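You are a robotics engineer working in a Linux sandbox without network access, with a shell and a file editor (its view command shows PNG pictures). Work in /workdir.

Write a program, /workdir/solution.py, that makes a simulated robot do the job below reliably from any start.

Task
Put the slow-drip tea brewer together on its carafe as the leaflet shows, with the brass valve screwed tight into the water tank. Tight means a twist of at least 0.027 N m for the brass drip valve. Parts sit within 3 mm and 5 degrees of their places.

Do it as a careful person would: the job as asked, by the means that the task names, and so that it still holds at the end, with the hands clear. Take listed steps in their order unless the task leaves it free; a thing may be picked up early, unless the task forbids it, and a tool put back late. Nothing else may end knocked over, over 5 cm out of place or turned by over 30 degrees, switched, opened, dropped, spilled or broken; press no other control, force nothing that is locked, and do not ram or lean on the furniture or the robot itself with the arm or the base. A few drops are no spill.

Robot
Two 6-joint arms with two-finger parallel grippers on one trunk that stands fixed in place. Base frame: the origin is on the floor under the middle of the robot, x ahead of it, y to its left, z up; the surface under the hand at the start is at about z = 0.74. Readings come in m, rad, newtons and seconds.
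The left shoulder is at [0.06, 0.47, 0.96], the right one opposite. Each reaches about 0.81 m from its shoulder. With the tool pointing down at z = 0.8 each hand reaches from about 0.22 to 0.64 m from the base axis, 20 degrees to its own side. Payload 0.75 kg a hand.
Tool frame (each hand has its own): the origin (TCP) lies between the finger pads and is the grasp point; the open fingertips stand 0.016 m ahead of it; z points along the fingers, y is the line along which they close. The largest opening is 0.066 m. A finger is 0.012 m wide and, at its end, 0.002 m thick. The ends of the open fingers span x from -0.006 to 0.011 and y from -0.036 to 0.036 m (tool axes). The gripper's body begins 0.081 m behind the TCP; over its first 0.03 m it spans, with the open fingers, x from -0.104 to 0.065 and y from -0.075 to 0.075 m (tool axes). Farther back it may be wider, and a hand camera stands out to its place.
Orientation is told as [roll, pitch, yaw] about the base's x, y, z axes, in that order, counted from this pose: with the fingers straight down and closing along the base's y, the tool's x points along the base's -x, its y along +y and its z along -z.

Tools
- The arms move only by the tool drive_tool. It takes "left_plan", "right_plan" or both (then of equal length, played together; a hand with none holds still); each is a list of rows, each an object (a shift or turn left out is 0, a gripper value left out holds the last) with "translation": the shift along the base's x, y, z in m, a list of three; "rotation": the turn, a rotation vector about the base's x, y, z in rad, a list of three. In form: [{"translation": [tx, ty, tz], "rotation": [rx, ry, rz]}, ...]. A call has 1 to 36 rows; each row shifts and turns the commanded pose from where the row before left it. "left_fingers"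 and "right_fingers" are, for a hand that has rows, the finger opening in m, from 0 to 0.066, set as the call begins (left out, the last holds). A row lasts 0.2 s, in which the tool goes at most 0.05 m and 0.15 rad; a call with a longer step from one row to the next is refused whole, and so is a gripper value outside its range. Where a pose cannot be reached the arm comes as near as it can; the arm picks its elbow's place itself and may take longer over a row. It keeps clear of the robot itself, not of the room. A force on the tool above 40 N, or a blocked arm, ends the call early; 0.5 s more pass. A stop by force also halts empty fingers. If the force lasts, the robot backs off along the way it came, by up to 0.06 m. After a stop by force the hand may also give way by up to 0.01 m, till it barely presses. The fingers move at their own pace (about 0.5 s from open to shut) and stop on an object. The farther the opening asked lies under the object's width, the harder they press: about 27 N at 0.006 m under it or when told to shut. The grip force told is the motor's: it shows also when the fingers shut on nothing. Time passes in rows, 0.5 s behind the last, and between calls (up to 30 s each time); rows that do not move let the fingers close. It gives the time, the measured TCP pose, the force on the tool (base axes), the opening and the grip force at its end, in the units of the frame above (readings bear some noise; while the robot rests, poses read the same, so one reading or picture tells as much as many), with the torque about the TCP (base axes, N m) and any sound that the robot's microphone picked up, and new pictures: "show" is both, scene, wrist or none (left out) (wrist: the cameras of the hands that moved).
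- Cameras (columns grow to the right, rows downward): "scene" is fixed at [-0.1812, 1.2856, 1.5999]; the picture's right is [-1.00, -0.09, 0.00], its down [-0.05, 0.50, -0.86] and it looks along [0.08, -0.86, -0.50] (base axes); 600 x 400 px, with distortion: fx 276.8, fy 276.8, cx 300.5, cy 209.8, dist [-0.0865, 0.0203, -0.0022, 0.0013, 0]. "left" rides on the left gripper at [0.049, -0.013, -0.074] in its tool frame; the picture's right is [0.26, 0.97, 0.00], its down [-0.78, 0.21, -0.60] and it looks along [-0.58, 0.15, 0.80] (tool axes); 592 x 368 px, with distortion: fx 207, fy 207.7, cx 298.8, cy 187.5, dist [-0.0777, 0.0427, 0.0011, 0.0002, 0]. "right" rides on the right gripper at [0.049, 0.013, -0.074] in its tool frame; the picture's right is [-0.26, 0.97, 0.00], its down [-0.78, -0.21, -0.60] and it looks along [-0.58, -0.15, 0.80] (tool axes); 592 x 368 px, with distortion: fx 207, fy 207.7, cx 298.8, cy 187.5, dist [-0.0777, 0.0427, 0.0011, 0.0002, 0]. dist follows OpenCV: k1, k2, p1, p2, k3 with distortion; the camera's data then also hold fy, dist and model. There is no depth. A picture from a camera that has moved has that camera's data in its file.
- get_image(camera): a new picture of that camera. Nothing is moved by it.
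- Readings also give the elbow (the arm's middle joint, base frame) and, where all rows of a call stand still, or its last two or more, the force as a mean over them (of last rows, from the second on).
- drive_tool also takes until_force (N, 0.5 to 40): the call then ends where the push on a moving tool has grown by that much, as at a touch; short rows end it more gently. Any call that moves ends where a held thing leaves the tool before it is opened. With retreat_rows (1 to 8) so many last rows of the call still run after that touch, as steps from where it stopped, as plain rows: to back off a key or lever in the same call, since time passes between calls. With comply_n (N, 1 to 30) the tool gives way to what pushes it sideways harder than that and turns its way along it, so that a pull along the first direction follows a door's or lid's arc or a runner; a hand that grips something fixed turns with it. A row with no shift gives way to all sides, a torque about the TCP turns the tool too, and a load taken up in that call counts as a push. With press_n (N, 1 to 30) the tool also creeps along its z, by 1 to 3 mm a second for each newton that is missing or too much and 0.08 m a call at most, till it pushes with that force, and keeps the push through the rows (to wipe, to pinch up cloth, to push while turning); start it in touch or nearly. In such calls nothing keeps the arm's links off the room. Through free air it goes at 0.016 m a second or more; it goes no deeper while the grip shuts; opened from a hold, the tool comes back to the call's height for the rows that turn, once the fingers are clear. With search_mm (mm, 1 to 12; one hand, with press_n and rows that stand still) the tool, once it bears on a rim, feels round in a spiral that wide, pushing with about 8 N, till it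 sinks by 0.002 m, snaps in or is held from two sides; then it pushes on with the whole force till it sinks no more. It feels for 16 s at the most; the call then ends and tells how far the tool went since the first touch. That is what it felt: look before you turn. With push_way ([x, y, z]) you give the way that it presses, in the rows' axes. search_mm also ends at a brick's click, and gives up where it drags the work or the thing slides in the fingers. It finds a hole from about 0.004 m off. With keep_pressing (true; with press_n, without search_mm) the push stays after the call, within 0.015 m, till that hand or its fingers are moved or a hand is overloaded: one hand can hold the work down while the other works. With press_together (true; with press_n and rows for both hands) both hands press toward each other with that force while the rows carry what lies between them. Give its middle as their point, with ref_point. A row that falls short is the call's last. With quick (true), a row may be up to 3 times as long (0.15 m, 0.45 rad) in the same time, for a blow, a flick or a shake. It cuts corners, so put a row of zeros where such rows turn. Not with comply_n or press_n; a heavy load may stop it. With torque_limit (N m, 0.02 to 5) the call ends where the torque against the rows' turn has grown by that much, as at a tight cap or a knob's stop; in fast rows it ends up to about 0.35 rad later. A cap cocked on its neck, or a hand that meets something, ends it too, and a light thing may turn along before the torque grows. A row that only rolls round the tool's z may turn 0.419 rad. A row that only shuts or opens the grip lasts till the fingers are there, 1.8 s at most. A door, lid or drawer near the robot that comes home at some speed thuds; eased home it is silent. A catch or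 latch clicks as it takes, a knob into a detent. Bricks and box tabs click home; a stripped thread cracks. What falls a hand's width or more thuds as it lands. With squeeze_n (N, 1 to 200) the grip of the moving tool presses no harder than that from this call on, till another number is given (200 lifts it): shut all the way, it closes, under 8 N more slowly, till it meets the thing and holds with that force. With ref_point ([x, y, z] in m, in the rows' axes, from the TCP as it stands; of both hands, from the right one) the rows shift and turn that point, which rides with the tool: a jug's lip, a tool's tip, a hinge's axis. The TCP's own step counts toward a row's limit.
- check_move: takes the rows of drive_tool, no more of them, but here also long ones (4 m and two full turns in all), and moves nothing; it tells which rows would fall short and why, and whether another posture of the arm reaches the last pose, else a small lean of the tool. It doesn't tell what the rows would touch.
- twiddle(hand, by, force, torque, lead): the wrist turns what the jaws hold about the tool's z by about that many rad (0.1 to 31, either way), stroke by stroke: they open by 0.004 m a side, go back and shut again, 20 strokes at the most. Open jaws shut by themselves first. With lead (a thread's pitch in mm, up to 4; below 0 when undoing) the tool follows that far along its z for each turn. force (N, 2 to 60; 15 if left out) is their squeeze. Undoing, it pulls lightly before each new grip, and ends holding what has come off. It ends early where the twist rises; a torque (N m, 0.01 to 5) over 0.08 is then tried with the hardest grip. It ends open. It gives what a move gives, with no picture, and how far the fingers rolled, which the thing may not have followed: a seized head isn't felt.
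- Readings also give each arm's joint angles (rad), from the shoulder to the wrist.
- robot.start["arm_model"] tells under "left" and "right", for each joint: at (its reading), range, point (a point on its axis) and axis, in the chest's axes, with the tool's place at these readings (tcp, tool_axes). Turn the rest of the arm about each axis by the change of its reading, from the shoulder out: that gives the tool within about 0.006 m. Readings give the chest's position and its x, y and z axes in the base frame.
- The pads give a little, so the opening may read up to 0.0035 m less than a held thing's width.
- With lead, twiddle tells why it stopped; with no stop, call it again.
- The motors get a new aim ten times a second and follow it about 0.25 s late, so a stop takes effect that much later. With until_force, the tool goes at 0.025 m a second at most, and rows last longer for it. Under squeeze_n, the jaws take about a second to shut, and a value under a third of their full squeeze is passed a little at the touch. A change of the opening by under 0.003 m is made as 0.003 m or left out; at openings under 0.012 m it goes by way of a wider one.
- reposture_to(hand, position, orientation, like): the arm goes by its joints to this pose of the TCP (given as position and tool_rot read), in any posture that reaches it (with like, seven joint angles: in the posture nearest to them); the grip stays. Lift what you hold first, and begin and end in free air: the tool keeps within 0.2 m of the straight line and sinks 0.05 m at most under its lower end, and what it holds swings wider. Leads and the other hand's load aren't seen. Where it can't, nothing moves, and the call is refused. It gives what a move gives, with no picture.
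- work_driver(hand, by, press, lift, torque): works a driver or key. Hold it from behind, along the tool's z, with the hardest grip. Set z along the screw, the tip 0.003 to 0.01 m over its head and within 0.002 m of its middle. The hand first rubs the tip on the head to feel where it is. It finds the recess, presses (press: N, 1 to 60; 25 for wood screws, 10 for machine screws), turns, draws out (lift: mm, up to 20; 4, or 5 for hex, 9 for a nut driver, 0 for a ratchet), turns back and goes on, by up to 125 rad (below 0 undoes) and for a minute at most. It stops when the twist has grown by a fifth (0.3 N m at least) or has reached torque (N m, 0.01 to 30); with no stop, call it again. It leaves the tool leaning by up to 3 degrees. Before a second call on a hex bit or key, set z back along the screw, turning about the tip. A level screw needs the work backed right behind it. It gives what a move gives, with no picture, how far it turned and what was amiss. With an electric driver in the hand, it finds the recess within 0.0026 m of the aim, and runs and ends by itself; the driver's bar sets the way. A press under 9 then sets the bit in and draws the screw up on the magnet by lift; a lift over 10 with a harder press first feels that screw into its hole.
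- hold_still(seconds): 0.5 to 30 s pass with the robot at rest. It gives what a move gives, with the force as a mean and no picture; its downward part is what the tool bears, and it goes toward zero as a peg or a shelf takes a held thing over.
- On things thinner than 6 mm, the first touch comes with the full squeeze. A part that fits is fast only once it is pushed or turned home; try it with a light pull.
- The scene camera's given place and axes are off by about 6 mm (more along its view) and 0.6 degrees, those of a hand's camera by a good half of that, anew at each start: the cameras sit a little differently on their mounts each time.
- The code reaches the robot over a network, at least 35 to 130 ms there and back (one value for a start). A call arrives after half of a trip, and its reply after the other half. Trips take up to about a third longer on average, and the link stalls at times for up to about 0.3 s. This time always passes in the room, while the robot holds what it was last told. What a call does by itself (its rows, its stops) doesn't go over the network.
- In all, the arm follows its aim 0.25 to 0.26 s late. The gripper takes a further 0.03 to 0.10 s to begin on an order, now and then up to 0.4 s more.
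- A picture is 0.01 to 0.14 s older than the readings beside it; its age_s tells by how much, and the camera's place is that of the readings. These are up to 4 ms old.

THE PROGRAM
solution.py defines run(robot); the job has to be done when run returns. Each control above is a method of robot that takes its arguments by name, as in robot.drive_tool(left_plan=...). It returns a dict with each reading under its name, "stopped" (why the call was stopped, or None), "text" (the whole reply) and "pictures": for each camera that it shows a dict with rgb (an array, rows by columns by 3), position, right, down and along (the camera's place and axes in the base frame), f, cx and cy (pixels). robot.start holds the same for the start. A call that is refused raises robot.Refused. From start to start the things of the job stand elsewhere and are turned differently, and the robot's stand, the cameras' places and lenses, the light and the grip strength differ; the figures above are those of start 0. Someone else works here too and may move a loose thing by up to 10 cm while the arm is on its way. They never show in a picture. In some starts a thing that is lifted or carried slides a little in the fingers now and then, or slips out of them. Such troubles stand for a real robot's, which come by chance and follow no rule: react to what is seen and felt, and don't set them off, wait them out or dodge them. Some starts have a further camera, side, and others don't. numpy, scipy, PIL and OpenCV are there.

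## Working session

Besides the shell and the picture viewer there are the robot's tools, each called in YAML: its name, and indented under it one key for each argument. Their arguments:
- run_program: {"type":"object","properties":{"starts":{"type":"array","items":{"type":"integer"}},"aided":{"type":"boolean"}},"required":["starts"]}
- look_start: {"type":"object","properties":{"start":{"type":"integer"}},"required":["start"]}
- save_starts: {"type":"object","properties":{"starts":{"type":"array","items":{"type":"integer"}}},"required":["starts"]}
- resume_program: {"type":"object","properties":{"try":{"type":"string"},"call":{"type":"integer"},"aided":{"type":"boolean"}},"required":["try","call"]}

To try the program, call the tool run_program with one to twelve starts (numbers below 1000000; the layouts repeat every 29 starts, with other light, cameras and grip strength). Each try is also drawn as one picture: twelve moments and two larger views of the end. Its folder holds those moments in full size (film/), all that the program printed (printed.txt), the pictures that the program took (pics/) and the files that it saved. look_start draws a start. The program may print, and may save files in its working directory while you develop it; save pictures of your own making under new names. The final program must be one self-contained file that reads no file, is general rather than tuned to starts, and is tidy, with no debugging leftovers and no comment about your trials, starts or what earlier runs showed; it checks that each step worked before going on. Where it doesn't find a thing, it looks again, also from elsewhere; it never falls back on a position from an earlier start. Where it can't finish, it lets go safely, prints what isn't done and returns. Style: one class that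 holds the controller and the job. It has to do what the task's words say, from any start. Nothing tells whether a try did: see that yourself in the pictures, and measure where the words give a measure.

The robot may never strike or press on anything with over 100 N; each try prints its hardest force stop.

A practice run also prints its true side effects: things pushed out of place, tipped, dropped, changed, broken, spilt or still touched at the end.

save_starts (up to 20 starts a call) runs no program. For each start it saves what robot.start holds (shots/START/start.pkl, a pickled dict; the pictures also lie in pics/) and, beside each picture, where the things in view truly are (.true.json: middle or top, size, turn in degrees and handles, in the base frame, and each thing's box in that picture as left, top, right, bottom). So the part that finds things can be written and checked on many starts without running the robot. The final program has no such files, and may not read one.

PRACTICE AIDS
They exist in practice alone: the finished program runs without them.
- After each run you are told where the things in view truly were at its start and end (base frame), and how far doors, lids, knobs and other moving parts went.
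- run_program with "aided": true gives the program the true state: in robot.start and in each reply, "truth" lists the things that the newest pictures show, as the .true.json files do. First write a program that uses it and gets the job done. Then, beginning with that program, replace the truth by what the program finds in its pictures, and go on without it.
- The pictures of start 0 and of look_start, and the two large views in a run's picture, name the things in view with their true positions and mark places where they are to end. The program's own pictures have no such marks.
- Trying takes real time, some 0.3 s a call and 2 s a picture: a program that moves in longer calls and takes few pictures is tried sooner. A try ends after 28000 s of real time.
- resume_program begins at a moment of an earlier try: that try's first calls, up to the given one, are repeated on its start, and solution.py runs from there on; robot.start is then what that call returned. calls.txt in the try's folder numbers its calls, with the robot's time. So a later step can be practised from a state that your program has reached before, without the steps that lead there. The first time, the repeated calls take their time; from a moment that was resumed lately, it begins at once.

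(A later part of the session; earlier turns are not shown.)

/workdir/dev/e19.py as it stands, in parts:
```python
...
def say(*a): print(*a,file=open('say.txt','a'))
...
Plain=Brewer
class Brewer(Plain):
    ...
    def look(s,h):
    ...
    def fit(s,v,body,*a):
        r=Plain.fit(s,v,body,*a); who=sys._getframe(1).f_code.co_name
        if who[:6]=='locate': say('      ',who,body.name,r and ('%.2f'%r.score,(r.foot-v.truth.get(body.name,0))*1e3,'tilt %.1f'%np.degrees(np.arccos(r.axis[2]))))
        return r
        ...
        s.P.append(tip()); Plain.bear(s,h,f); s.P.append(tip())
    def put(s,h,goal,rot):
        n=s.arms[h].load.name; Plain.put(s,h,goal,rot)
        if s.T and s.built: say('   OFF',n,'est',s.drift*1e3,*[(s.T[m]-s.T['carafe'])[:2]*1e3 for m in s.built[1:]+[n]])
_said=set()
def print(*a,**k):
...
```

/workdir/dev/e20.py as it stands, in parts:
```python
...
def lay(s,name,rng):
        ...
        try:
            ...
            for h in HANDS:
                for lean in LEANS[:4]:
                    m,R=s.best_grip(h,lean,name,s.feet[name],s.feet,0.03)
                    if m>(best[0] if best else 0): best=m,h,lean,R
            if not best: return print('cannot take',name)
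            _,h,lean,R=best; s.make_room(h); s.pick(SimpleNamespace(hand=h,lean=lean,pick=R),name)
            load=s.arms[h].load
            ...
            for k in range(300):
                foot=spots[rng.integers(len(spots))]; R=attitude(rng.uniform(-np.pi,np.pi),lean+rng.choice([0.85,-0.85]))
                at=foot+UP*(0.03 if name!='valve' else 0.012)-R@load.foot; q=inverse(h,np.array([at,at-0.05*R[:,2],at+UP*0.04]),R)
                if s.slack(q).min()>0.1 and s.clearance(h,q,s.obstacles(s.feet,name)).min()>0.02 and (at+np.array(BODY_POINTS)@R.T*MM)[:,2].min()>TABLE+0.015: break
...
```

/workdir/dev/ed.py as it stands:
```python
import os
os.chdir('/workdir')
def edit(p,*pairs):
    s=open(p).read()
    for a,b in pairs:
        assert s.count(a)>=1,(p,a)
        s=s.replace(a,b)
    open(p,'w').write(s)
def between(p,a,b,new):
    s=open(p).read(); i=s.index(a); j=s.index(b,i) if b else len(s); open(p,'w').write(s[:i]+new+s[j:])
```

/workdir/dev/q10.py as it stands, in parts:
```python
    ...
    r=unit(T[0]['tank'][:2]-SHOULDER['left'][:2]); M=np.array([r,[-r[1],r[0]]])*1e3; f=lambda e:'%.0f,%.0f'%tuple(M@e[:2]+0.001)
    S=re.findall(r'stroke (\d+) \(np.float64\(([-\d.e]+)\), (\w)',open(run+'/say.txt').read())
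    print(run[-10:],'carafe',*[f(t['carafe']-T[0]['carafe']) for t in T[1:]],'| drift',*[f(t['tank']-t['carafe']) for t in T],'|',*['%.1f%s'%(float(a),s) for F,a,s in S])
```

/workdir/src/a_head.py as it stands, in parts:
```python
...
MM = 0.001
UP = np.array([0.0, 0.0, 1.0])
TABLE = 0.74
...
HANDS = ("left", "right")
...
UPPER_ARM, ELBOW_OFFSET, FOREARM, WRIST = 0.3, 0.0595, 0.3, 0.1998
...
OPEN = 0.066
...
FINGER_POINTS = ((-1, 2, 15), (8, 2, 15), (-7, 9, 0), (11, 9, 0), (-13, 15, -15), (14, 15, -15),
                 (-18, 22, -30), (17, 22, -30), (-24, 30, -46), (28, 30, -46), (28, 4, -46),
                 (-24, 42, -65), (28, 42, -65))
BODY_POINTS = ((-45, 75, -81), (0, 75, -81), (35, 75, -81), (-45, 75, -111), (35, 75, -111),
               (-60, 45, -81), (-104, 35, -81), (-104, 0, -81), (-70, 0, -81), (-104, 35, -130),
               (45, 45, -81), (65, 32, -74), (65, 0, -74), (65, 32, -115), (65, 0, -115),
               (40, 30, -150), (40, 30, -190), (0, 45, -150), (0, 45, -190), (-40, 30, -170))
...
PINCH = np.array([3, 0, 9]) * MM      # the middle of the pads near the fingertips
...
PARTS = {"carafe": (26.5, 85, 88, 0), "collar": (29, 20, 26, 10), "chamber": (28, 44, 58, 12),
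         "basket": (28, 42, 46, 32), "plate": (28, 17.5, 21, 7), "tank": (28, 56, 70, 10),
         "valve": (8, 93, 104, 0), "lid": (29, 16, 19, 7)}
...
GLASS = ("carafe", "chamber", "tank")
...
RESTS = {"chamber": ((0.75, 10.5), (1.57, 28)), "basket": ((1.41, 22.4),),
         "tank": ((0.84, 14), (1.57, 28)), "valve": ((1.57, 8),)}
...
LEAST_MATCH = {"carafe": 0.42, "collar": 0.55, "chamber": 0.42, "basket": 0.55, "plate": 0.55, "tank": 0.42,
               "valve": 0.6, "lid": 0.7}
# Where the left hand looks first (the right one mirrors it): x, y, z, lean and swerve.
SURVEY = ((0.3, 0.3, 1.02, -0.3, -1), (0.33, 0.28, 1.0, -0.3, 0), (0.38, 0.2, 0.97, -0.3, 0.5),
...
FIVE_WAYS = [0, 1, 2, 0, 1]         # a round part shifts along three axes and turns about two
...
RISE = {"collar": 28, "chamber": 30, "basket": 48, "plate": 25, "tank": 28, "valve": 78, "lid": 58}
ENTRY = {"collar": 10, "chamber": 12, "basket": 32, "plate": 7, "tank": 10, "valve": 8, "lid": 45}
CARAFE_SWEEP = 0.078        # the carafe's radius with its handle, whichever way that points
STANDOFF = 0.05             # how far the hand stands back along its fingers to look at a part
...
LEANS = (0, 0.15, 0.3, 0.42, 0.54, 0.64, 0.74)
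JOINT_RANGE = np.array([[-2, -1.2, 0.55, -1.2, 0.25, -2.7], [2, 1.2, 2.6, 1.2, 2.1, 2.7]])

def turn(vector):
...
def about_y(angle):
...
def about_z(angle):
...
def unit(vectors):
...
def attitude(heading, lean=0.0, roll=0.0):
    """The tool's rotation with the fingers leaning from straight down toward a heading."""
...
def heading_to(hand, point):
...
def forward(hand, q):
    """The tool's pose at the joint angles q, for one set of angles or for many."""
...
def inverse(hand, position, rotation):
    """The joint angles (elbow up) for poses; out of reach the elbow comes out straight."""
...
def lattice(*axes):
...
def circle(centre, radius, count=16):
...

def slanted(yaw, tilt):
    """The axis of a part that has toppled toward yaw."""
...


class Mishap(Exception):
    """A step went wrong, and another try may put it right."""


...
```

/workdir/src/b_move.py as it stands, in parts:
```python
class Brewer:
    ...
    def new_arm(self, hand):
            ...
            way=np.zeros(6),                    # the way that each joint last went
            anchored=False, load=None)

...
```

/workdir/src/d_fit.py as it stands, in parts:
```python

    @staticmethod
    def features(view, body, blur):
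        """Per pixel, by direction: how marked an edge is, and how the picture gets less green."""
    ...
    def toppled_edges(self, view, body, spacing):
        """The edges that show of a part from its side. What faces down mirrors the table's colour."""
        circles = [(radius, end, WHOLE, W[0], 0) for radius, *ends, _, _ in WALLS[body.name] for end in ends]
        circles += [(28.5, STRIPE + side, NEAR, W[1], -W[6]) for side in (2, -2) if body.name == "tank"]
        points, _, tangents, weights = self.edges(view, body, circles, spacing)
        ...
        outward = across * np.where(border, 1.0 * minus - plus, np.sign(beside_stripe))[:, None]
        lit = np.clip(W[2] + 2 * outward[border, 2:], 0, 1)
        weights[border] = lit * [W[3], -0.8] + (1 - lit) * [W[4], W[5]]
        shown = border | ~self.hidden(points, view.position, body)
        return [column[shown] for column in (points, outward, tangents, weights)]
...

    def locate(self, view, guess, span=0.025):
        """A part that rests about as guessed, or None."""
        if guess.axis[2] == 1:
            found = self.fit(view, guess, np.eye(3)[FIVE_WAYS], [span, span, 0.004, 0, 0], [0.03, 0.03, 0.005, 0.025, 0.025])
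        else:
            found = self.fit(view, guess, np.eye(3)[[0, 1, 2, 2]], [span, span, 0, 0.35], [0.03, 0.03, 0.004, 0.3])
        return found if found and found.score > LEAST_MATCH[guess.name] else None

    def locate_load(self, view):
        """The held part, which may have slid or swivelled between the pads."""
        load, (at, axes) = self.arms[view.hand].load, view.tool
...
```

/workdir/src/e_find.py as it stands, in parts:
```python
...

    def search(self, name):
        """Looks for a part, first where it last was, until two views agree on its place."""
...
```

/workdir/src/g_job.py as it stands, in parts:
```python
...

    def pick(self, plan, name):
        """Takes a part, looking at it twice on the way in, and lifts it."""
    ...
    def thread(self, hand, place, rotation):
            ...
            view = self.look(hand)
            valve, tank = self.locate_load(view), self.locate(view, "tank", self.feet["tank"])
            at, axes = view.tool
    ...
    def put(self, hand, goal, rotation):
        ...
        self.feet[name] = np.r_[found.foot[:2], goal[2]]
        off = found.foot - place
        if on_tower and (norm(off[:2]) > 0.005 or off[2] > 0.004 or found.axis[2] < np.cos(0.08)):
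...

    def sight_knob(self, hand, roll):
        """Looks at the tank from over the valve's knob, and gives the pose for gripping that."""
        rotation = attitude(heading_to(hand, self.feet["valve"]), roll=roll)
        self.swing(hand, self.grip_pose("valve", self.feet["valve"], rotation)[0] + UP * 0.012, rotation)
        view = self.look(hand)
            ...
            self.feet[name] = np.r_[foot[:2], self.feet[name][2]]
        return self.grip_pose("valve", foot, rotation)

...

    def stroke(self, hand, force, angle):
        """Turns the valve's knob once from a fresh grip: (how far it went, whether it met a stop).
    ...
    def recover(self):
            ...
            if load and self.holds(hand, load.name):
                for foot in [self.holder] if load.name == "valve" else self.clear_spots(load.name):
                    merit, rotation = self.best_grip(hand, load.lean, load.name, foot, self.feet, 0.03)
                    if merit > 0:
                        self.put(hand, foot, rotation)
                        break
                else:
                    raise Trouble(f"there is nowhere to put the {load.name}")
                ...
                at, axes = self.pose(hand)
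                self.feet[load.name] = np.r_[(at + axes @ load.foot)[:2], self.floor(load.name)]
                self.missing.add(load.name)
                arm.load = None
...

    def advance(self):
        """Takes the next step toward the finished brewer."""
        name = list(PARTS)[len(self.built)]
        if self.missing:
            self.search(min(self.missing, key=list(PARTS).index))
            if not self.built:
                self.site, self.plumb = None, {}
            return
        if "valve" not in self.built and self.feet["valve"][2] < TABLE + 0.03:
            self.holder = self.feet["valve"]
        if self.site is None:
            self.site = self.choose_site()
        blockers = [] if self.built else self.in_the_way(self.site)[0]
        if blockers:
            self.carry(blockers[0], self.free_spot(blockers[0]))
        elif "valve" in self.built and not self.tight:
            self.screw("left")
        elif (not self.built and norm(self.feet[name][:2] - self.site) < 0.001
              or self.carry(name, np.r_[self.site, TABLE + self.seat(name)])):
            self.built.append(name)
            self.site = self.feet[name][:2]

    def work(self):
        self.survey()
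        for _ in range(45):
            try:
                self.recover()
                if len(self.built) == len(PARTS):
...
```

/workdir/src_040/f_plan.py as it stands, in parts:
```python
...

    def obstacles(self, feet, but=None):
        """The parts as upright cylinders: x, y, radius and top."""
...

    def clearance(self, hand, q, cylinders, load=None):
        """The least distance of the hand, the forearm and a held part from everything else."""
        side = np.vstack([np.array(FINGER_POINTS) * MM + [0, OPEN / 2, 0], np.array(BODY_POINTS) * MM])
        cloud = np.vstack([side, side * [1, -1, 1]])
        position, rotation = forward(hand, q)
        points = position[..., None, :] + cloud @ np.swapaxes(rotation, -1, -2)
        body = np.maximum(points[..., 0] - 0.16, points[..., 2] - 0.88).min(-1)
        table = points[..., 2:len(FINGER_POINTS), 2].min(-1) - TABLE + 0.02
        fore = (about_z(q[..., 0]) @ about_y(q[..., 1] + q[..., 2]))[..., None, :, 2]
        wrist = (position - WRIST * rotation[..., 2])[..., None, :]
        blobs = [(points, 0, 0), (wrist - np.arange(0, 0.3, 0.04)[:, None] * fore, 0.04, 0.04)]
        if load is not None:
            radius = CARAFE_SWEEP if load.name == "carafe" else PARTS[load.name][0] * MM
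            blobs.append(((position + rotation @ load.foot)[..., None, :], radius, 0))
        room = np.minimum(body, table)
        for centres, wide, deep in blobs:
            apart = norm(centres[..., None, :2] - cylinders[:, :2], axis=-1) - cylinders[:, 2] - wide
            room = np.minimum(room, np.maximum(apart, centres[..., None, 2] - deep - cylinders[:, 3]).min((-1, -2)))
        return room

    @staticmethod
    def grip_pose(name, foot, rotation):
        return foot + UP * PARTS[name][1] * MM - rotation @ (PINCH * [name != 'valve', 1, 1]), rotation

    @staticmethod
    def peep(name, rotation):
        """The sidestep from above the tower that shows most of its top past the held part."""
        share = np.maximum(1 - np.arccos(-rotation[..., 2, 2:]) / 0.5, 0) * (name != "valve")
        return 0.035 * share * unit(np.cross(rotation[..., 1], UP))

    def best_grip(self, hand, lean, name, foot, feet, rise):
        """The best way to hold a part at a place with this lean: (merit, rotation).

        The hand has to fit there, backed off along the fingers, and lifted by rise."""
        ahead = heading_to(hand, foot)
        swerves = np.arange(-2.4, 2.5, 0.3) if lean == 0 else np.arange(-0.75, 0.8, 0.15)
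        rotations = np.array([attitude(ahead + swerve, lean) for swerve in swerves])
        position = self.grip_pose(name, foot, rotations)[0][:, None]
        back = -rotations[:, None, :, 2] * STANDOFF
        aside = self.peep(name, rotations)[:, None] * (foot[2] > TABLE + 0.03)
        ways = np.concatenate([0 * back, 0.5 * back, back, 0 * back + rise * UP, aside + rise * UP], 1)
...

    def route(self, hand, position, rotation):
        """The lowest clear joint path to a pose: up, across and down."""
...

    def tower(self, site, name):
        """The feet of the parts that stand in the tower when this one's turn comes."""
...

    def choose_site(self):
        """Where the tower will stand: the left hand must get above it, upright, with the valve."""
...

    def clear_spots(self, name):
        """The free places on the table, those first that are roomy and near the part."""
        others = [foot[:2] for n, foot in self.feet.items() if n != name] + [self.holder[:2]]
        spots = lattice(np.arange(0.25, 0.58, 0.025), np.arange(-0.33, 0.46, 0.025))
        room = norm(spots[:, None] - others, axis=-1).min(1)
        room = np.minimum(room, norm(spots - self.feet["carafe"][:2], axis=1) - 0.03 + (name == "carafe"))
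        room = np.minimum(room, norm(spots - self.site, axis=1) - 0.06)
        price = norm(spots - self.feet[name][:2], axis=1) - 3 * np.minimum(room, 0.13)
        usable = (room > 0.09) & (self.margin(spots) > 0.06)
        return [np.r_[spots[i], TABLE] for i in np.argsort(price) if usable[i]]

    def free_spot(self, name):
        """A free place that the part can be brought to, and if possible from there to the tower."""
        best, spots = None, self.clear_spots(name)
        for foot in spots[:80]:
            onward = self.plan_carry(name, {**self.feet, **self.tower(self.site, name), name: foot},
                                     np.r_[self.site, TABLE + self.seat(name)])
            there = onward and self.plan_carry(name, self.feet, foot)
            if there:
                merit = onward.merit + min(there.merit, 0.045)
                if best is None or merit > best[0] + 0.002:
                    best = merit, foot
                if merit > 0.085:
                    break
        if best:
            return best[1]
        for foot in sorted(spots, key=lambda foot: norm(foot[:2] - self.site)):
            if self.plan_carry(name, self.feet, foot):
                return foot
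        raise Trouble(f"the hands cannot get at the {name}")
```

```bash
cd /workdir/dev && python - <<'E'
from ed import *
edit('src/d_fit.py',('WHOLE, W[0], 0)','WHOLE, 0.3, 0)'),('NEAR, W[1], -W[6])','NEAR, 0.4, -1.5)'),
('''        lit = np.clip(W[2] + 2 * outward[border, 2:], 0, 1)
        weights[border] = lit * [W[3], -0.8] + (1 - lit) * [W[4], W[5]]
''','''        weights[border] = [0.5, 0.2] - np.clip(0.6 + 2 * outward[border, 2:], 0, 1) * [0, 1]
'''),
('found = self.fit(view, guess, np.eye(3)[FIVE_WAYS], [span, span, 0.004, 0, 0], [0.03, 0.03, 0.005, 0.025, 0.025])','XX'))
between('src/d_fit.py','    def locate(self','    def locate_load','''    def locate(self, view, guess, span=0.025):
        """A part that rests about as guessed, or None."""
        if guess.axis[2] < 1:
            found = self.fit(view, guess, np.eye(3)[[0, 1, 2, 2]], [span, span, 0, 0.35], [0.03, 0.03, 0.004, 0.3])
            return found if found and found.score > LEAST_TOPPLED_MATCH else None
        found = self.fit(view, guess, np.eye(3)[FIVE_WAYS],
                         [span, span, 0.004, 0, 0], [0.03, 0.03, 0.005, 0.025, 0.025])
        return found if found and found.score > LEAST_MATCH[guess.name] else None

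''')
edit('src/a_head.py',('# Where the left hand looks first','LEAST_TOPPLED_MATCH = 0.42\n# Where the left hand looks first'),
('''class Mishap''','''def on_tower(body):
    return body.foot[2] > TABLE + 0.05


def rise(body):
    """How far a part is lifted before it goes sideways."""
    return RISE[body.name] * MM if on_tower(body) else 0.03


class Mishap'''),
('''def slanted(''','''def swivel(axis, onto):
    """The least rotation that takes one direction onto another."""
    return turn(unit(np.cross(axis, onto)) * np.arccos(np.clip(axis @ onto, -1, 1)))


def slanted('''))
between('src/e_find.py','    def search(self',None,'''    def sight(self, view, name):
        """The sightings of a missing part, upright or toppled, away from the other parts."""
        others = [foot for other, foot in self.feet.items() if other not in self.missing]
        sightings = [new for new in self.spot(view, name, False)
                     if all(norm(new.foot[:2] - foot[:2]) > 0.035 for foot in others)]
        if name in RESTS:
            others += [new.foot for other in (name, *GLASS) for new in self.spot(view, other, False)]
            sightings += self.spot_toppled(view, name, others)
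        return sightings

    def note(self, found):
        """Keeps in mind how a part rests on the table."""
        self.toppled.pop(found.name, None)
        self.feet[found.name] = np.r_[found.foot[:2], self.floor(found.name)]
        if found.axis[2] < 0.85:
            self.feet[found.name], self.toppled[found.name] = found.foot, found.axis

    def search(self, name):
        """Looks for a part, first where it last was, until two views agree on its place."""
        outlooks, sightings, tried = self.outlooks, [], []
        places, shown = outlooks.places[:, :2], np.array(outlooks.shown)
        chance = np.exp(-norm(places - self.feet[name][:2], axis=1) / 0.05) if name in self.feet else 0 * places[:, 0] + 1
        cylinders = self.obstacles(self.feet)
        for _ in range(20):
            for i in np.argsort(-(shown @ chance)):
                hand, q = outlooks.hands[i], outlooks.joints[i]
                if all(abs(q - old).max() > 0.25 for old in tried) and self.clearance(hand, q, cylinders) > 0.03:
                    break
            tried.append(q)
            self.make_room(hand)
            self.travel(hand, *forward(hand, q))
            chance[shown[i]] *= 0.2
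            for new in self.sight(self.look(hand), name):
                if any(norm(new.foot - old.foot) < 0.015 and new.axis @ old.axis > 0.96 for old in sightings):
                    self.note(new)
                    return self.missing.remove(name)
                sightings.append(new)
                chance[norm(places - new.foot[:2], axis=1) < 0.03] += chance.sum() / 3
        raise Trouble(f"the {name} is nowhere to be seen on the table")
''')
between('src/f_plan.py','    def obstacles(self','    @staticmethod\n    def slack','''    def body(self, name):
        return posed(name, self.feet[name], self.toppled.get(name, UP))

    def place_in_tower(self, name, site):
        return posed(name, np.r_[site, TABLE + self.seat(name)])

    def obstacles(self, feet, but=None):
        """The parts as upright cylinders: x, y, radius and top."""
        cylinders = [(0, 0, 0, 0)]
        if self.holder is not None and (but != "valve" or but in self.toppled):
            cylinders.append((*self.holder[:2], 0.036, TABLE + 0.022))
        for name in set(feet) - {but}:
            foot, (radius, _, tall, _) = feet[name], np.array(PARTS[name]) * MM
            if name in self.toppled:
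                spine = foot + np.linspace(0.3 * tall, 0.9 * tall, 4)[:, None] * self.toppled[name]
                cylinders += [(x, y, radius, z + radius) for x, y, z in spine]
            else:
                cylinders.append((*foot[:2], radius, foot[2] + tall))
            if name == "carafe":
                cylinders.append((*foot[:2], CARAFE_SWEEP, foot[2] + 0.078))
        return np.array(cylinders)

''')
between('src/f_plan.py','    def clearance(self','    def route(self','''    def clearance(self, hand, q, cylinders, load=None):
        """The least distance of the hand, the forearm and a held part from everything else."""
        side = np.vstack([np.array(FINGER_POINTS) * MM + [0, OPEN / 2, 0], np.array(BODY_POINTS) * MM])
        cloud = np.vstack([side, side * [1, -1, 1]])
        position, rotation = forward(hand, q)
        points = position[..., None, :] + cloud @ np.swapaxes(rotation, -1, -2)
        trunk = np.maximum(points[..., 0] - 0.16, points[..., 2] - 0.88)
        table = (points[..., 2] - TABLE) * np.where(cloud[:, 2] > -0.05, 4, 1)     # the fingers may come closer
        room = np.minimum(trunk, table).min(-1)
        fore = (about_z(q[..., 0]) @ about_y(q[..., 1] + q[..., 2]))[..., None, :, 2]
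        wrist = (position - WRIST * rotation[..., 2])[..., None, :]
        blobs = [(points, 0), (wrist - np.arange(0, 0.3, 0.04)[:, None] * fore - 0.04 * UP, 0.04)]
        if load is not None:
            radius, _, tall, _ = np.array(PARTS[load.name]) * MM
            axis = (rotation @ load.axis)[..., None, :]
            underside = (position + rotation @ load.foot)[..., None, :] + np.linspace(0, tall, 3)[:, None] * axis
            underside[..., 2] -= radius * norm(axis[..., :2], axis=-1)
            room = np.minimum(room, underside[..., 2].min(-1) - TABLE + 0.008)
            blobs.append((underside, CARAFE_SWEEP if load.name == "carafe" else radius))
        for centres, wide in blobs:
            apart = norm(centres[..., None, :2] - cylinders[:, :2], axis=-1) - cylinders[:, 2] - wide
            room = np.minimum(room, np.maximum(apart, centres[..., None, 2] - cylinders[:, 3]).min((-1, -2)))
        return room

    @staticmethod
    def grip_pose(body, rotation):
        """The tool's pose for gripping a part. A standing valve is held on the wrist's own axis."""
        place = np.maximum(body.foot + body.axis * PARTS[body.name][1] * MM, [-np.inf, -np.inf, TABLE + 0.011])
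        return place - rotation @ (PINCH * [body.name != "valve" or body.axis[2] < 1, 1, 1]), rotation

    @staticmethod
    def peep(goal, rotation):
        """The sidestep from above the tower that shows most of its top past the held part."""
        share = np.maximum(1 - np.arccos(-rotation[..., 2, 2:]) / 0.5, 0) * (on_tower(goal) and goal.name != "valve")
        return 0.035 * share * unit(np.cross(rotation[..., 1], UP))

    def best_grip(self, hand, lean, body, feet):
        """The best way to hold a part at a place, the fingers at this lean from its axis: (merit, rotation).

        The hand has to fit there, backed off along the fingers, and lifted."""
        upright = body.axis[2] == 1
        swerves = np.linspace(-0.75, 0.75, 11) if upright and 0 < lean < 0.75 else np.linspace(-np.pi, np.pi, 21)
        ahead = heading_to(hand, body.foot) if upright else np.arctan2(body.axis[1], body.axis[0])
        rotations = swivel(UP, body.axis) @ attitude(ahead + swerves, lean)
        position, back = self.grip_pose(body, rotations)[0], -STANDOFF * rotations[..., 2]
        up = position + rise(body) * UP
        ways = [position, position + 0.5 * back, position + back, up, up + self.peep(body, rotations)]
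        q = inverse(hand, np.array(ways), rotations)
        room, slack = self.clearance(hand, q, self.obstacles(feet, body.name)).min(0), self.slack(q).min(0)
        merit = np.minimum(room, 0.03) + 0.03 - 0.012 * np.arccos(np.clip(-rotations[:, 2, 2], -1, 1))
        merit -= 0.01 * abs(swerves) / swerves.max() if upright else 0.03 * abs(rotations[:, 2, 1])
        merit -= 0.04 * np.maximum(0.2 - slack, 0)
        merit *= (slack > 0) & (room > 0.006)
        return merit.max(), rotations[merit.argmax()]

    def grips(self, body, feet):
        """The ways to take a part where it is, the best first. One that has often failed counts less."""
        grips = []
        for hand in HANDS:
            for lean in TOPPLED_LEANS if body.axis[2] < 1 else LEANS[:1] if body.name == "valve" else LEANS:
                merit, rotation = self.best_grip(hand, lean, body, feet)
                if merit > 0:
                    trust = 0.7 ** max(self.tries[body.name, hand, lean] - 1, 0)
                    grips.append(SimpleNamespace(hand=hand, lean=lean, merit=merit * trust, pick=rotation))
        return sorted(grips, key=lambda grip: -grip.merit)

    def plan_carry(self, grips, goal, feet):
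        """The grip that serves best for setting a part down like this, or None."""
        low, high = (-np.pi, np.pi) if goal.axis[2] < 1 else (-0.95, 1.05)
        if on_tower(goal):
            low, high = (-0.95, 0.01) if goal.name == "valve" else (-0.01, 0.75)
        best = None
        for grip in grips:
            if low < grip.lean < high and grip.merit > (best.merit if best else 0):
                merit, rotation = self.best_grip(grip.hand, grip.lean, goal, feet)
                merit = min(merit, grip.merit) - 0.002 * abs(grip.lean)
                if merit > (best.merit if best else 0):
                    best = SimpleNamespace(**{**vars(grip), "merit": merit}, put=rotation, goal=goal)
        return best

''')
between('src/f_plan.py','    def tower(self','    def choose_site','''    def plan_stacking(self, body, site):
        """A plan for bringing a part to a tower at this site once its turn comes, or None."""
        earlier = list(PARTS)[:list(PARTS).index(body.name)]
        feet = {**self.feet, **{name: self.place_in_tower(name, site).foot for name in earlier}}
        return self.plan_carry(self.grips(body, feet), self.place_in_tower(body.name, site), feet)

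    def in_the_way(self, site):
        """The loose parts that have to leave before a tower is built there, and the job's cost."""
        blockers, cost = [], 0
        for name, foot in self.feet.items():
            apart = norm(foot[:2] - site)
            if name == "carafe" and apart < 0.001:
                continue
            plan = self.plan_stacking(self.body(name), site)
            if name != "carafe" and apart < (0.122 if plan else 0.17):
                blockers.append(name)
            cost += 1 + 20 * (0.04 - plan.merit) if plan and name not in blockers else 2.6 + 99 * (name == "valve")
        return blockers, cost

''')
between('src/f_plan.py','    def clear_spots',None,'''    def clear_spots(self, name):
        """The free places on the table, those first that are roomy and near the part."""
        others = [foot[:2] for other, foot in self.feet.items() if other != name] + [self.holder[:2]]
        spots = lattice(np.arange(0.25, 0.58, 0.025), np.arange(-0.33, 0.46, 0.025))
        room = norm(spots[:, None] - others, axis=-1).min(1)
        room = np.minimum(room, norm(spots - self.feet["carafe"][:2], axis=1) - 0.03 + (name == "carafe"))
        room = np.minimum(room, norm(spots - self.site, axis=1) - 0.06)
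        price = norm(spots - self.feet[name][:2], axis=1) - 3 * np.minimum(room, 0.13)
        usable = (room > 0.09) & (self.margin(spots) > 0.06)
        return [np.r_[spots[i], TABLE] for i in np.argsort(price) if usable[i]]

    def standing_places(self, name):
        return [posed(name, foot) for foot in ([self.holder] if name == "valve" else self.clear_spots(name))]

    def lying_places(self, name):
        """Free places for a part on its side, with its top toward a shoulder."""
        places = []
        for spot in self.clear_spots(name) if name in RESTS else ():
            (tilt, lift), hand = RESTS[name][-1], HANDS[int(spot[1] < 0)]
            axis = slanted(heading_to(hand, spot) + np.pi, tilt)
            places.append(posed(name, spot + (lift * UP - axis * [1, 1, 0] * PARTS[name][2] / 2) * MM, axis))
        return places

    def plan_aside(self, name):
        """A plan that brings a part to a free place, if possible one from which it can go on, or None."""
        grips, plans = self.grips(self.body(name), self.feet), []
        for goals in [self.standing_places(name)] * (name != "valve") + [self.lying_places(name)] * (name in self.toppled):
            for goal in goals:
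                plan = self.plan_carry(grips, goal, self.feet)
                if plan:
                    if goal.axis[2] == 1 or name == "valve":
                        onward = self.plan_stacking(goal, self.site)
                    else:
                        onward = self.plan_carry(self.grips(goal, self.feet), posed(name, goal.foot * [1, 1, 0] + TABLE * UP), self.feet)
                    headway = onward.merit + min(plan.merit, 0.045) if onward else -norm(goal.foot[:2] - self.site)
                    plans.append((headway - 0.0001 * len(plans), plan))
                    if headway > 0.085 or len(plans) > 40 and max(row[0] for row in plans) > 0:
                        break
            if plans:
                return max(plans, key=lambda row: row[0])[1]
        return None

    def plan_detour(self, name):
        """A plan that moves a part aside, or else a neighbour that keeps the hands from it."""
        apart = {other: norm(foot[:2] - self.feet[name][:2]) for other, foot in self.feet.items()}
        for other in sorted(apart, key=apart.get):
            plan = apart[other] < 0.15 and other not in self.built and self.plan_aside(other)
            if plan:
                return plan
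        raise Trouble(f"the hands cannot get at the {name}")
''')
edit('src/a_head.py',('JOINT_RANGE =','TOPPLED_LEANS = np.round(np.arange(-2.1, 2.2, 0.1), 1)\nJOINT_RANGE ='))
between('src/g_job.py','    def pick(self','    def sight_knob','''    def pick(self, plan):
        """Takes a part, looking at it twice on the way in, and lifts it."""
        hand, rotation, name = plan.hand, plan.pick, plan.goal.name
        body = self.body(name)
        at = self.grip_pose(body, rotation)[0]
        self.travel(hand, at - STANDOFF * rotation[:, 2], rotation)
        for way in (0.5, 0):
            found = self.locate(self.look(hand), body)
            if found is None:
                raise self.lost(name, "is not where it was")
            if not on_tower(body):
                self.note(found)
            rotation = swivel(body.axis, self.body(name).axis) @ rotation
            body, before = posed(name, found.foot, self.body(name).axis), at
            at = self.grip_pose(body, rotation)[0]
            if norm(at - before) > 0.02:
                raise Mishap(f"the {name} has been moved")
            self.line(hand, at - way * STANDOFF * rotation[:, 2], rotation, step=0.01)
        self.settle(hand, at, rotation, PINCH, across=1.5 * MM)
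        self.fingers(hand, (2 * PARTS[name][0] - 6) * MM)
        if not self.holds(hand, name):
            raise self.lost(name, "was not between the fingers")
        at, axes = self.pose(hand)
        self.arms[hand].load = posed(name, (body.foot - at) @ axes * [1, 0, 1], unit(body.axis @ axes * [1, 0, 1]))
        self.arms[hand].lean = plan.lean
        self.lift(hand, rise(body))
        self.check_hold(hand)

    def rest_pose(self, plan, foot):
        """The tool's pose, about as planned, that brings the held part's foot to this place."""
        load = self.arms[plan.hand].load
        rotation = swivel(plan.put @ load.axis, plan.goal.axis) @ plan.put
        return foot - rotation @ load.foot, rotation

    def take_aim(self, plan):
        """Brings the held part over its place, sees how both truly stand, and gives the place."""
        hand, goal, load = plan.hand, plan.goal, self.arms[plan.hand].load
        for further in (0, 0.015, 0.03):
            at, axes = self.rest_pose(plan, goal.foot + UP * rise(goal))
            self.travel(hand, at + self.peep(goal, axes) + further * unit(0.3 * UP + axes[:, 1]), axes)
            view = self.look(hand)
            held = self.locate_load(view)
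            if held:
                at, axes = view.tool
                load.foot, load.axis = (held.foot - at) @ axes, held.axis @ axes
            if not on_tower(goal):
                return goal.foot
            top = held and self.locate_top(view, held)
            if top:
                return self.rim(view, top) + UP * (self.seat(load.name) - self.seat(top.name) - PARTS[top.name][2] * MM)
        if held is None:
            raise Mishap(f"the {load.name} sits askew in the fingers")
        raise self.lost(self.built.pop(), "is not where it was set down")

    def has_slid(self, hand):
        view, load = self.look(hand), self.arms[hand].load
        held, (at, axes) = self.locate_load(view), view.tool
        return held is None or norm((held.foot - at) @ axes - load.foot) > 0.004

    def lower(self, plan, place, height):
        """Lets the held part down from this height over a place; tells whether it got there."""
        hand = plan.hand
        self.settle(hand, *self.rest_pose(plan, place + UP * height), self.arms[hand].load.foot)
        at, axes = self.rest_pose(plan, place)
        for beyond in 0, 0.0025:
            self.line(hand, at - UP * beyond, axes, step=0.004, learn=False)
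            self.check_hold(hand)
            short = self.pose(hand)[0][2] - at[2]
            if short < 0.0015:
                break
        return short < 0.004

    def thread(self, plan, place):
        """Feels for the nut with the valve's tip. Once in, it is fast, so it barely rises between tries."""
        for spot in place, *circle(place, 0.0015, 4):
            self.lower(plan, spot, 0.012)
            view = self.look(plan.hand)
            valve, tank = self.locate_load(view), self.locate(view, self.body("tank"))
            at, axes = view.tool
            foot = valve.foot if valve else at + axes @ self.arms[plan.hand].load.foot
            seat = tank.foot[2] + self.seat("valve") - self.seat("tank") if tank else place[2]
            if foot[2] - (seat + place[2]) / 2 < 0.004:
                return True
        return False

    def set_down(self, plan):
        """Brings the held part onto its seat, aiming anew if it slides or sticks; gives the place."""
        hand, goal, name = plan.hand, plan.goal, plan.goal.name
        entry = ENTRY[name] * MM if on_tower(goal) else 0.011 * (name == "valve")
        for attempt in range(4):
            place = self.take_aim(plan)
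            if on_tower(goal) and name != "valve":
                self.plumb.setdefault(hand, place[:2] - self.drift)
                if attempt == 0:    # The part has some play on the one below; that keeps the tower plumb.
                    place[:2] -= unit(self.drift) * min(0.8 * norm(self.drift), 0.0007)
            for height in rise(goal), entry + 0.008:
                self.line(hand, *self.rest_pose(plan, place + UP * height), step=0.01)
                self.check_hold(hand)
            if name == "valve" and on_tower(goal):
                down = self.thread(plan, place)
            elif attempt < 2 and self.has_slid(hand):
                down = False
            else:
                down = self.lower(plan, place - UP * 0.002 * (not on_tower(goal)), entry + 0.005) or not on_tower(goal)
            if down:
                return place
            self.lift(hand, self.rest_pose(plan, place)[0][2] + rise(goal) - self.pose(hand)[0][2])
        raise Mishap(f"the {name} does not go down to its place")

    def put(self, plan):
        """Sets the held part down on the table or on the tower, lets go, and checks how it rests."""
        hand, goal, name = plan.hand, plan.goal, plan.goal.name
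        place = self.set_down(plan)
        self.fingers(hand, OPEN)
        self.arms[hand].load = None
        self.note(posed(name, place, goal.axis))
        self.back_off(hand)
        view = self.look(hand)
        found = self.locate(view, posed(name, place, goal.axis))
        if found is None:
            raise self.lost(name, "is not where it was set down")
        self.note(found)
        if on_tower(goal):
            self.feet[name][2], off = goal.foot[2], found.foot - place
            if norm(off[:2]) > 0.005 or off[2] > 0.004 or found.axis[2] < np.cos(0.08):
                raise Mishap(f"the {name} is not seated")
            if name != "valve":
                self.drift = self.rim(view, found)[:2] - self.plumb[hand]

    def carry(self, plan):
        self.tries[plan.goal.name, plan.hand, plan.lean] += 1
        self.make_room(plan.hand)
        self.pick(plan)
        self.put(plan)

''')
edit('src/g_job.py',
('self.grip_pose("valve", self.feet["valve"], rotation)','self.grip_pose(self.body("valve"), rotation)'),
('self.locate(view, "tank", self.feet["tank"])','self.locate(view, self.body("tank"))'),
('self.grip_pose("valve", foot, rotation)','self.grip_pose(posed("valve", foot), rotation)'),
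('''                for foot in [self.holder] if load.name == "valve" else self.clear_spots(load.name):
                    merit, rotation = self.best_grip(hand, load.lean, load.name, foot, self.feet, 0.03)
                    if merit > 0:
                        self.put(hand, foot, rotation)
                        break
''','''                grip = SimpleNamespace(hand=hand, lean=arm.lean, merit=1)
                for goal in self.standing_places(load.name) + self.lying_places(load.name):
                    plan = self.plan_carry([grip], goal, self.feet)
                    if plan:
                        self.put(plan)
                        break
'''),
('''                self.feet[load.name] = np.r_[(at + axes @ load.foot)[:2], self.floor(load.name)]
''','''                self.note(posed(load.name, at + axes @ load.foot))
'''))
between('src/g_job.py','    def advance','    def work','''    def advance(self):
        """Takes the next step toward the finished brewer."""
        name = list(PARTS)[len(self.built)]
        if self.missing:
            self.search(min(self.missing, key=list(PARTS).index))
            if not self.built:
                self.site, self.plumb = None, {}
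            return
        if "valve" not in self.toppled and not on_tower(self.body("valve")):
            self.holder = self.feet["valve"]
        if self.site is None:
            self.site = self.choose_site()
        blockers = [] if self.built else self.in_the_way(self.site)[0]
        if blockers:
            self.carry(self.plan_detour(blockers[0]))
        elif "valve" in self.built and not self.tight:
            self.screw("left")
        else:
            if self.built or norm(self.feet[name][:2] - self.site) > 0.001:
                plan = self.plan_stacking(self.body(name), self.site)
                self.carry(plan or self.plan_detour(name))
                if plan is None:
                    return
            self.built.append(name)
            self.site = self.feet[name][:2]

''')
edit('src/b_move.py',('anchored=False, load=None)','load=None, lean=0,                  # the held part in the tool frame, and its grip\n            anchored=False)'))
edit('dev/e19.py',("""    def put(s,h,goal,rot):
        n=s.arms[h].load.name; Plain.put(s,h,goal,rot)
        if s.T and s.built:""","""    def carry(s,p):
        say('PLAN',p.goal.name,p.hand,p.lean,'%.3f'%p.merit,'from',s.body(p.goal.name).foot*1e3,s.body(p.goal.name).axis,'to',p.goal.foot*1e3,p.goal.axis); Plain.carry(s,p)
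    def put(s,p):
        n=p.goal.name; Plain.put(s,p)
        if s.T and on_tower(p.goal):"""),
("if who[:6]=='locate':","if who[:6]=='locate' and sys._getframe(2).f_code.co_name!='spot_toppled':"),
("    def stroke(","""    def sight(s,v,n):
        r=Plain.sight(s,v,n); say('       sight',*[('%.2f'%x.score,x.foot*1e3,x.axis) for x in r]); return r
    def stroke("""))
edit('dev/e20.py',("s.best_grip(h,lean,name,s.feet[name],s.feet,0.03)","s.best_grip(h,lean,s.body(name),s.feet)"),
("s.pick(SimpleNamespace(hand=h,lean=lean,pick=R),name)","s.pick(SimpleNamespace(hand=h,lean=lean,pick=R,goal=s.body(name)))"),
("for lean in LEANS[:4]:","for lean in LEANS[:6]:"),
("lean+rng.choice([0.85,-0.85]))","lean+rng.choice([1,-1])*rng.choice([0.9,1.2]))"),
("foot+UP*(0.03 if","foot+UP*(0.035 if"))
E
cd .. && cat > dev/e21.py <<'E'
DATA=False; LAY=lambda rng:[rng.choice(['tank','chamber','basket']).item(),'valve']
E
./mk.sh "dev/e19.py dev/e20.py dev/e21.py"; cd dev; cat > q18.py <<'E'
from h import *
b,V=load('040_start3','^survey'); b.map_table(V); l=pickle.load(open('/workdir/runs/040_start3/log.pkl','rb'))[0]
b.feet=dict(l[21][4]['feet']); b.missing=set(); b.holder=b.feet['valve']
t=time.time(); b.site=b.choose_site(); print(b.site*1e3,time.time()-t)
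np.set_printoptions(precision=2)
for site in [b.site,(0.28,0.04),(0.37,0.14),(0.46,0.30),(0.52,0.3),(0.27,0.086)]:
    feet={n:b.place_in_tower(n,np.array(site)).foot for n in list(PARTS)[:6]}
    print(site,[(h,lean,round(b.best_grip(h,lean,b.place_in_tower('valve',site),feet)[0],3)) for h in HANDS for lean in (-0.7,-0.8,-0.9)].__repr__().replace('np.float64',''))
rng=np.random.default_rng(0); b.holder=None
for n,(tilt,lift) in [('tank',RESTS['tank'][0]),('tank',RESTS['tank'][1]),('basket',RESTS['basket'][0]),('valve',RESTS['valve'][0])]:
    A=[]; t=time.time()
    for k in range(60):
        c=np.array([rng.uniform(0.3,0.65),rng.uniform(-0.35,0.45),TABLE+lift*MM]); ax=slanted(rng.uniform(0,7),tilt)
        G=b.grips(posed(n,c-ax*[1,1,0]*PARTS[n][2]*MM/2,ax),{}); A.append((len(G)>0,any(-0.95<g.lean<(1.05 if n!='valve' else 0) for g in G)))
    print(n,tilt,np.mean(A,0),(time.time()-t)/60)
E
OMP_NUM_THREADS=1 timeout 500 python q18.py
```

```text
1575 solution.py
[322.   61.9] 8.900104999542236
[0.32 0.06] [('left', -0.7, (0.041)), ('left', -0.8, (0.04)), ('left', -0.9, (0.039)), ('right', -0.7, (0.038)), ('right', -0.8, (0.037)), ('right', -0.9, (0.037))]
(0.28, 0.04) [('left', -0.7, (0.041)), ('left', -0.8, (0.04)), ('left', -0.9, (0.039)), ('right', -0.7, (0.039)), ('right', -0.8, (0.038)), ('right', -0.9, (0.037))]
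(0.37, 0.14) [('left', -0.7, (0.041)), ('left', -0.8, (0.04)), ('left', -0.9, (0.039)), ('right', -0.7, (0.0)), ('right', -0.8, (0.0)), ('right', -0.9, (0.029))]
(0.46, 0.3) [('left', -0.7, (0.041)), ('left', -0.8, (0.04)), ('left', -0.9, (0.039)), ('right', -0.7, (0.0)), ('right', -0.8, (0.0)), ('right', -0.9, (0.0))]
(0.52, 0.3) [('left', -0.7, (0.04)), ('left', -0.8, (0.039)), ('left', -0.9, (0.039)), ('right', -0.7, (0.0)), ('right', -0.8, (0.0)), ('right', -0.9, (0.0))]
(0.27, 0.086) [('left', -0.7, (0.041)), ('left', -0.8, (0.04)), ('left', -0.9, (0.039)), ('right', -0.7, (0.038)), ('right', -0.8, (0.037)), ('right', -0.9, (0.037))]
tank 0.84 [1.   0.95] 0.07190494537353516
tank 1.57 [0.95 0.73] 0.07104865312576295
basket 1.41 [1.  0.8] 0.07139178117116292
valve 1.57 [0.93 0.45] 0.07049968640009562
```

```bash
cd /workdir/dev && python - <<'E'
from ed import *
between('src/e_find.py','    def note(self','    def search','''    def note(self, found):
        """Keeps in mind where and how a part rests."""
        name = found.name
        if found.axis[2] < 0.85:
            self.feet[name], self.toppled[name] = found.foot, found.axis
        else:
            self.feet[name] = np.r_[found.foot[:2], TABLE + self.seat(name) if on_tower(found) else self.floor(name)]
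            self.toppled.pop(name, None)

''')
edit('src/e_find.py',('''        return sightings

    def note''','''        if name in self.feet and on_tower(self.body(name)):
            sightings += filter(None, [self.locate(view, self.body(name))])
        return sightings

    def note'''))
edit('src/g_job.py',('''            if not on_tower(body):
                self.note(found)
''','''            self.note(found)
'''),
('self.feet[name][2], off = goal.foot[2], found.foot - place','off = found.foot - place'),
('self.note(posed(load.name, at + axes @ load.foot))','self.note(posed(load.name, np.r_[(at + axes @ load.foot)[:2], TABLE]))'))
E
cd .. && ./mk.sh "dev/e19.py dev/e20.py dev/e21.py"
```

```text
1578 solution.py
```

run_program:
  starts: [20,21,22,23,25,27]
  aided: true

```text
start 20: the program ran to its end; ended at 857 s after 482 calls; force stops 0; side effects: none; picture: runs/042_start20/film.png
truly, at the start (base frame, m): glass carafe middle [0.35, 0.154, 0.784], turned 149.0 degrees; black collar middle [0.397, 0.02, 0.753], turned 115.0 degrees; short glass chamber middle [0.296, -0.289, 0.769], turned 12.0 degrees; steel flower basket middle [0.425, 0.388, 0.763], turned -176.0 degrees; copper shower plate middle [0.49, -0.217, 0.75], turned 139.0 degrees; blue-striped water tank middle [0.352, -0.122, 0.775], turned 130.0 degrees; bamboo lid middle [0.508, 0.202, 0.749], turned 119.0 degrees; brass drip valve middle [0.345, 0.298, 0.803], turned -64.0 degrees; bamboo valve holder middle [0.345, 0.298, 0.751], turned -64.0 degrees
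truly, at the end (base frame, m): glass carafe middle [0.35, 0.154, 0.784], turned 149.0 degrees; black collar middle [0.364, 0.147, 0.831], turned 139.0 degrees; short glass chamber middle [0.364, 0.147, 0.861], turned 39.0 degrees; steel flower basket middle [0.364, 0.146, 0.881], turned 151.0 degrees; blue-striped water tank middle [0.227, 0.249, 0.768], turned -5.0 degrees; bamboo lid middle [0.508, 0.202, 0.749], turned 119.0 degrees; brass drip valve middle [0.225, 0.226, 0.768], turned 175.0 degrees; bamboo valve holder middle [0.347, 0.303, 0.751], turned -62.0 degrees
laid down at call 95
  call 401 drive_tool ['in row 1 (right hand): the held thing left the tool;']
the valve has slipped out of the fingers; trying again
Stopped: the valve is nowhere to be seen on the table. Not done: placing the valve, placing the lid, tightening the valve.
aims 10 off [-0.  1.] [-0.  1.] [-0.  0.] [-0.  0.] [-137.  103.] [-139.   80.] [144.  56.]

start 21: the program ran to its end; ended at 982 s after 578 calls; force stops 0; side effects: none; picture: runs/042_start21/film.png
truly, at the start (base frame, m): glass carafe middle [0.476, -0.009, 0.784], turned 67.0 degrees; black collar middle [0.343, -0.112, 0.753], turned -3.0 degrees; short glass chamber middle [0.329, -0.005, 0.769], turned -79.0 degrees; steel flower basket middle [0.394, 0.409, 0.763], turned -67.0 degrees; copper shower plate middle [0.439, -0.219, 0.75], turned -21.0 degrees; blue-striped water tank middle [0.331, -0.293, 0.775], turned -178.0 degrees; bamboo lid middle [0.369, 0.2, 0.749], turned -105.0 degrees; brass drip valve middle [0.457, 0.223, 0.803], turned -57.0 degrees; bamboo valve holder middle [0.457, 0.223, 0.751], turned -57.0 degrees
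truly, at the end (base frame, m): glass carafe middle [0.366, 0.15, 0.784], turned 62.0 degrees; black collar middle [0.359, 0.135, 0.831], turned 12.0 degrees; short glass chamber middle [0.358, 0.135, 0.861], turned -49.0 degrees; steel flower basket middle [0.357, 0.136, 0.881], turned -101.0 degrees; copper shower plate middle [0.357, 0.136, 0.907], turned -20.0 degrees; blue-striped water tank middle [0.356, 0.135, 0.943], turned -125.0 degrees; bamboo lid middle [0.356, 0.135, 0.98], turned -150.0 degrees; brass drip valve middle [0.356, 0.135, 0.963], turned -118.0 degrees
laid down at call 95
the carafe is not where it was; trying again
  call 270 drive_tool ['in row 5 (right hand): the held thing left the tool;']
the plate has slipped out of the fingers; trying again
  call 376 drive_tool ['in row 5 (left hand): the held thing left the tool; ']
the valve has slipped out of the fingers; trying again
The brewer is put together and its valve is tight.
aims 11 off [ 1. -0.] [-0. -0.] [-1.  1.] [-1.  1.] [-2. -0.] [-2. -0.] [-2. -0.]

start 22: the program ran to its end; ended at 1106 s after 654 calls; force stops 0; side effects: db tank on the floor; db valve on the floor; picture: runs/042_start22/film.png
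truly, at the start (base frame, m): glass carafe middle [0.606, -0.157, 0.784], turned -72.0 degrees; black collar middle [0.589, 0.226, 0.753], turned -29.0 degrees; short glass chamber middle [0.312, -0.137, 0.769], turned 159.0 degrees; steel flower basket middle [0.538, 0.01, 0.763], turned 141.0 degrees; copper shower plate middle [0.319, -0.256, 0.75], turned -28.0 degrees; blue-striped water tank middle [0.437, -0.191, 0.775], turned -148.0 degrees; bamboo lid middle [0.362, 0.118, 0.749], turned 139.0 degrees; brass drip valve middle [0.442, 0.255, 0.803], turned -50.0 degrees; bamboo valve holder middle [0.442, 0.255, 0.751], turned -50.0 degrees
truly, at the end (base frame, m): glass carafe middle [0.332, 0.054, 0.784], turned -38.0 degrees; black collar middle [0.319, 0.063, 0.831], turned -61.0 degrees; short glass chamber middle [0.318, 0.063, 0.861], turned 174.0 degrees; steel flower basket middle [0.318, 0.063, 0.881], turned -46.0 degrees; copper shower plate middle [0.317, 0.063, 0.907], turned 48.0 degrees; bamboo lid middle [0.499, 0.143, 0.749], turned 100.0 degrees; pink-capped rose tube middle [0.184, 0.831, 0.798], turned 20.0 degrees; blue-capped pea flower tube middle [0.128, 0.831, 0.798], turned -25.0 degrees
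laid down at call 94
the lid is not where it was; trying again
there is no clear way for the left hand; trying again
  call 279 drive_tool ['in row 5 (left hand): the held thing left the tool; ']
the basket has slipped out of the fingers; trying again
  call 330 drive_tool ['in row 5 (left hand): the held thing left the tool; ']
the valve does not go down to its place; trying again
the valve is not where it was set down; trying again
  call 587 drive_tool ['heard thud, thud']
Stopped: the valve is nowhere to be seen on the table. Not done: placing the valve, placing the lid, tightening the valve.
aims 14 off [ 0. -1.] [-1. -1.] [-1. -1.] [-2. -1.] [-258.  213.] [180.  79.]

start 23: the program ran to its end; ended at 725 s after 424 calls; force stops 0; side effects: none; picture: runs/042_start23/film.png
truly, at the start (base frame, m): glass carafe middle [0.466, 0.179, 0.784], turned -61.0 degrees; black collar middle [0.367, 0.469, 0.753], turned -71.0 degrees; short glass chamber middle [0.303, 0.014, 0.769], turned 20.0 degrees; steel flower basket middle [0.394, 0.361, 0.763], turned 150.0 degrees; copper shower plate middle [0.5, -0.041, 0.75], turned -107.0 degrees; blue-striped water tank middle [0.594, 0.041, 0.775], turned 74.0 degrees; bamboo lid middle [0.577, 0.343, 0.749], turned -83.0 degrees; brass drip valve middle [0.348, 0.256, 0.803], turned -103.0 degrees; bamboo valve holder middle [0.348, 0.256, 0.751], turned -103.0 degrees
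truly, at the end (base frame, m): glass carafe middle [0.39, 0.154, 0.784], turned -69.0 degrees; black collar middle [0.384, 0.169, 0.831], turned -85.0 degrees; short glass chamber middle [0.384, 0.168, 0.861], turned -33.0 degrees; steel flower basket middle [0.384, 0.169, 0.881], turned 115.0 degrees; copper shower plate middle [0.384, 0.17, 0.907], turned -131.0 degrees; blue-striped water tank middle [0.384, 0.17, 0.943], turned -21.0 degrees; bamboo lid middle [0.385, 0.17, 0.98], turned -112.0 degrees; brass drip valve middle [0.384, 0.17, 0.963], turned 87.0 degrees; bamboo valve holder middle [0.348, 0.256, 0.751], turned -103.0 degrees
laid down at call 94
the collar is not where it was; trying again
the valve is not where it was; trying again
The brewer is put together and its valve is tight.
aims 8 off [-0. -0.] [-0. -1.] [-0. -0.] [-0.  1.] [-0.  1.] [-0.  1.] [1. 1.]

start 25: the program ran to its end; ended at 1340 s after 991 calls; force stops 0; side effects: none; picture: runs/042_start25/film.png
truly, at the start (base frame, m): glass carafe middle [0.567, 0.05, 0.784], turned 145.0 degrees; black collar middle [0.359, 0.016, 0.753], turned 169.0 degrees; short glass chamber middle [0.368, 0.178, 0.769], turned -160.0 degrees; steel flower basket middle [0.533, 0.267, 0.763], turned -24.0 degrees; copper shower plate middle [0.439, -0.178, 0.75], turned 37.0 degrees; blue-striped water tank middle [0.669, -0.116, 0.775], turned 40.0 degrees; bamboo lid middle [0.646, 0.426, 0.749], turned -38.0 degrees; brass drip valve middle [0.563, 0.41, 0.803], turned -90.0 degrees; bamboo valve holder middle [0.563, 0.41, 0.751], turned -90.0 degrees
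truly, at the end (base frame, m): glass carafe middle [0.485, 0.274, 0.784], turned 133.0 degrees; black collar middle [0.497, 0.262, 0.831], turned -159.0 degrees; short glass chamber middle [0.496, 0.262, 0.861], turned 167.0 degrees; steel flower basket middle [0.495, 0.263, 0.881], turned -13.0 degrees; copper shower plate middle [0.495, 0.263, 0.907], turned 167.0 degrees; blue-striped water tank middle [0.495, 0.263, 0.943], turned 37.0 degrees; bamboo lid middle [0.496, 0.263, 0.98], turned -59.0 degrees; brass drip valve middle [0.495, 0.263, 0.963], turned 166.0 degrees; bamboo valve holder middle [0.562, 0.41, 0.751], turned -90.0 degrees
laid down at call 95
the valve is not where it was; trying again
the valve is not seated; trying again
The brewer is put together and its valve is tight.
aims 23 off [1. 0.] [-0.  0.] [-1.  1.] [-1.  1.] [-1.  1.] [-1.  1.] [-0.  1.]

start 27: the program ran to its end; ended at 688 s after 424 calls; force stops 0; side effects: none; picture: runs/042_start27/film.png
truly, at the start (base frame, m): glass carafe middle [0.596, -0.085, 0.784], turned 98.0 degrees; black collar middle [0.407, 0.216, 0.753], turned 92.0 degrees; short glass chamber middle [0.352, 0.118, 0.769], turned -18.0 degrees; steel flower basket middle [0.705, 0.26, 0.763], turned -55.0 degrees; copper shower plate middle [0.527, 0.139, 0.75], turned 41.0 degrees; blue-striped water tank middle [0.423, -0.281, 0.775], turned 42.0 degrees; bamboo lid middle [0.527, 0.253, 0.749], turned -73.0 degrees; brass drip valve middle [0.512, 0.4, 0.803], turned -81.0 degrees; bamboo valve holder middle [0.512, 0.4, 0.751], turned -81.0 degrees
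truly, at the end (base frame, m): glass carafe middle [0.349, 0.108, 0.784], turned 126.0 degrees; black collar middle [0.358, 0.094, 0.831], turned -31.0 degrees; short glass chamber middle [0.358, 0.095, 0.861], turned 53.0 degrees; steel flower basket middle [0.358, 0.095, 0.881], turned -87.0 degrees; copper shower plate middle [0.358, 0.095, 0.907], turned 23.0 degrees; blue-striped water tank middle [0.359, 0.095, 0.943], turned 112.0 degrees; bamboo lid middle [0.359, 0.096, 0.98], turned -101.0 degrees; brass drip valve middle [0.359, 0.095, 0.963], turned -48.0 degrees; bamboo valve holder middle [0.511, 0.4, 0.751], turned -81.0 degrees
fixture: the chamber is not where it was
laid down at call 104
The brewer is put together and its valve is tight.
aims 9 off [-1. -1.] [-1.  0.] [-1.  0.] [-1.  0.] [0. 0.] [0. 0.] [0. 1.]
```

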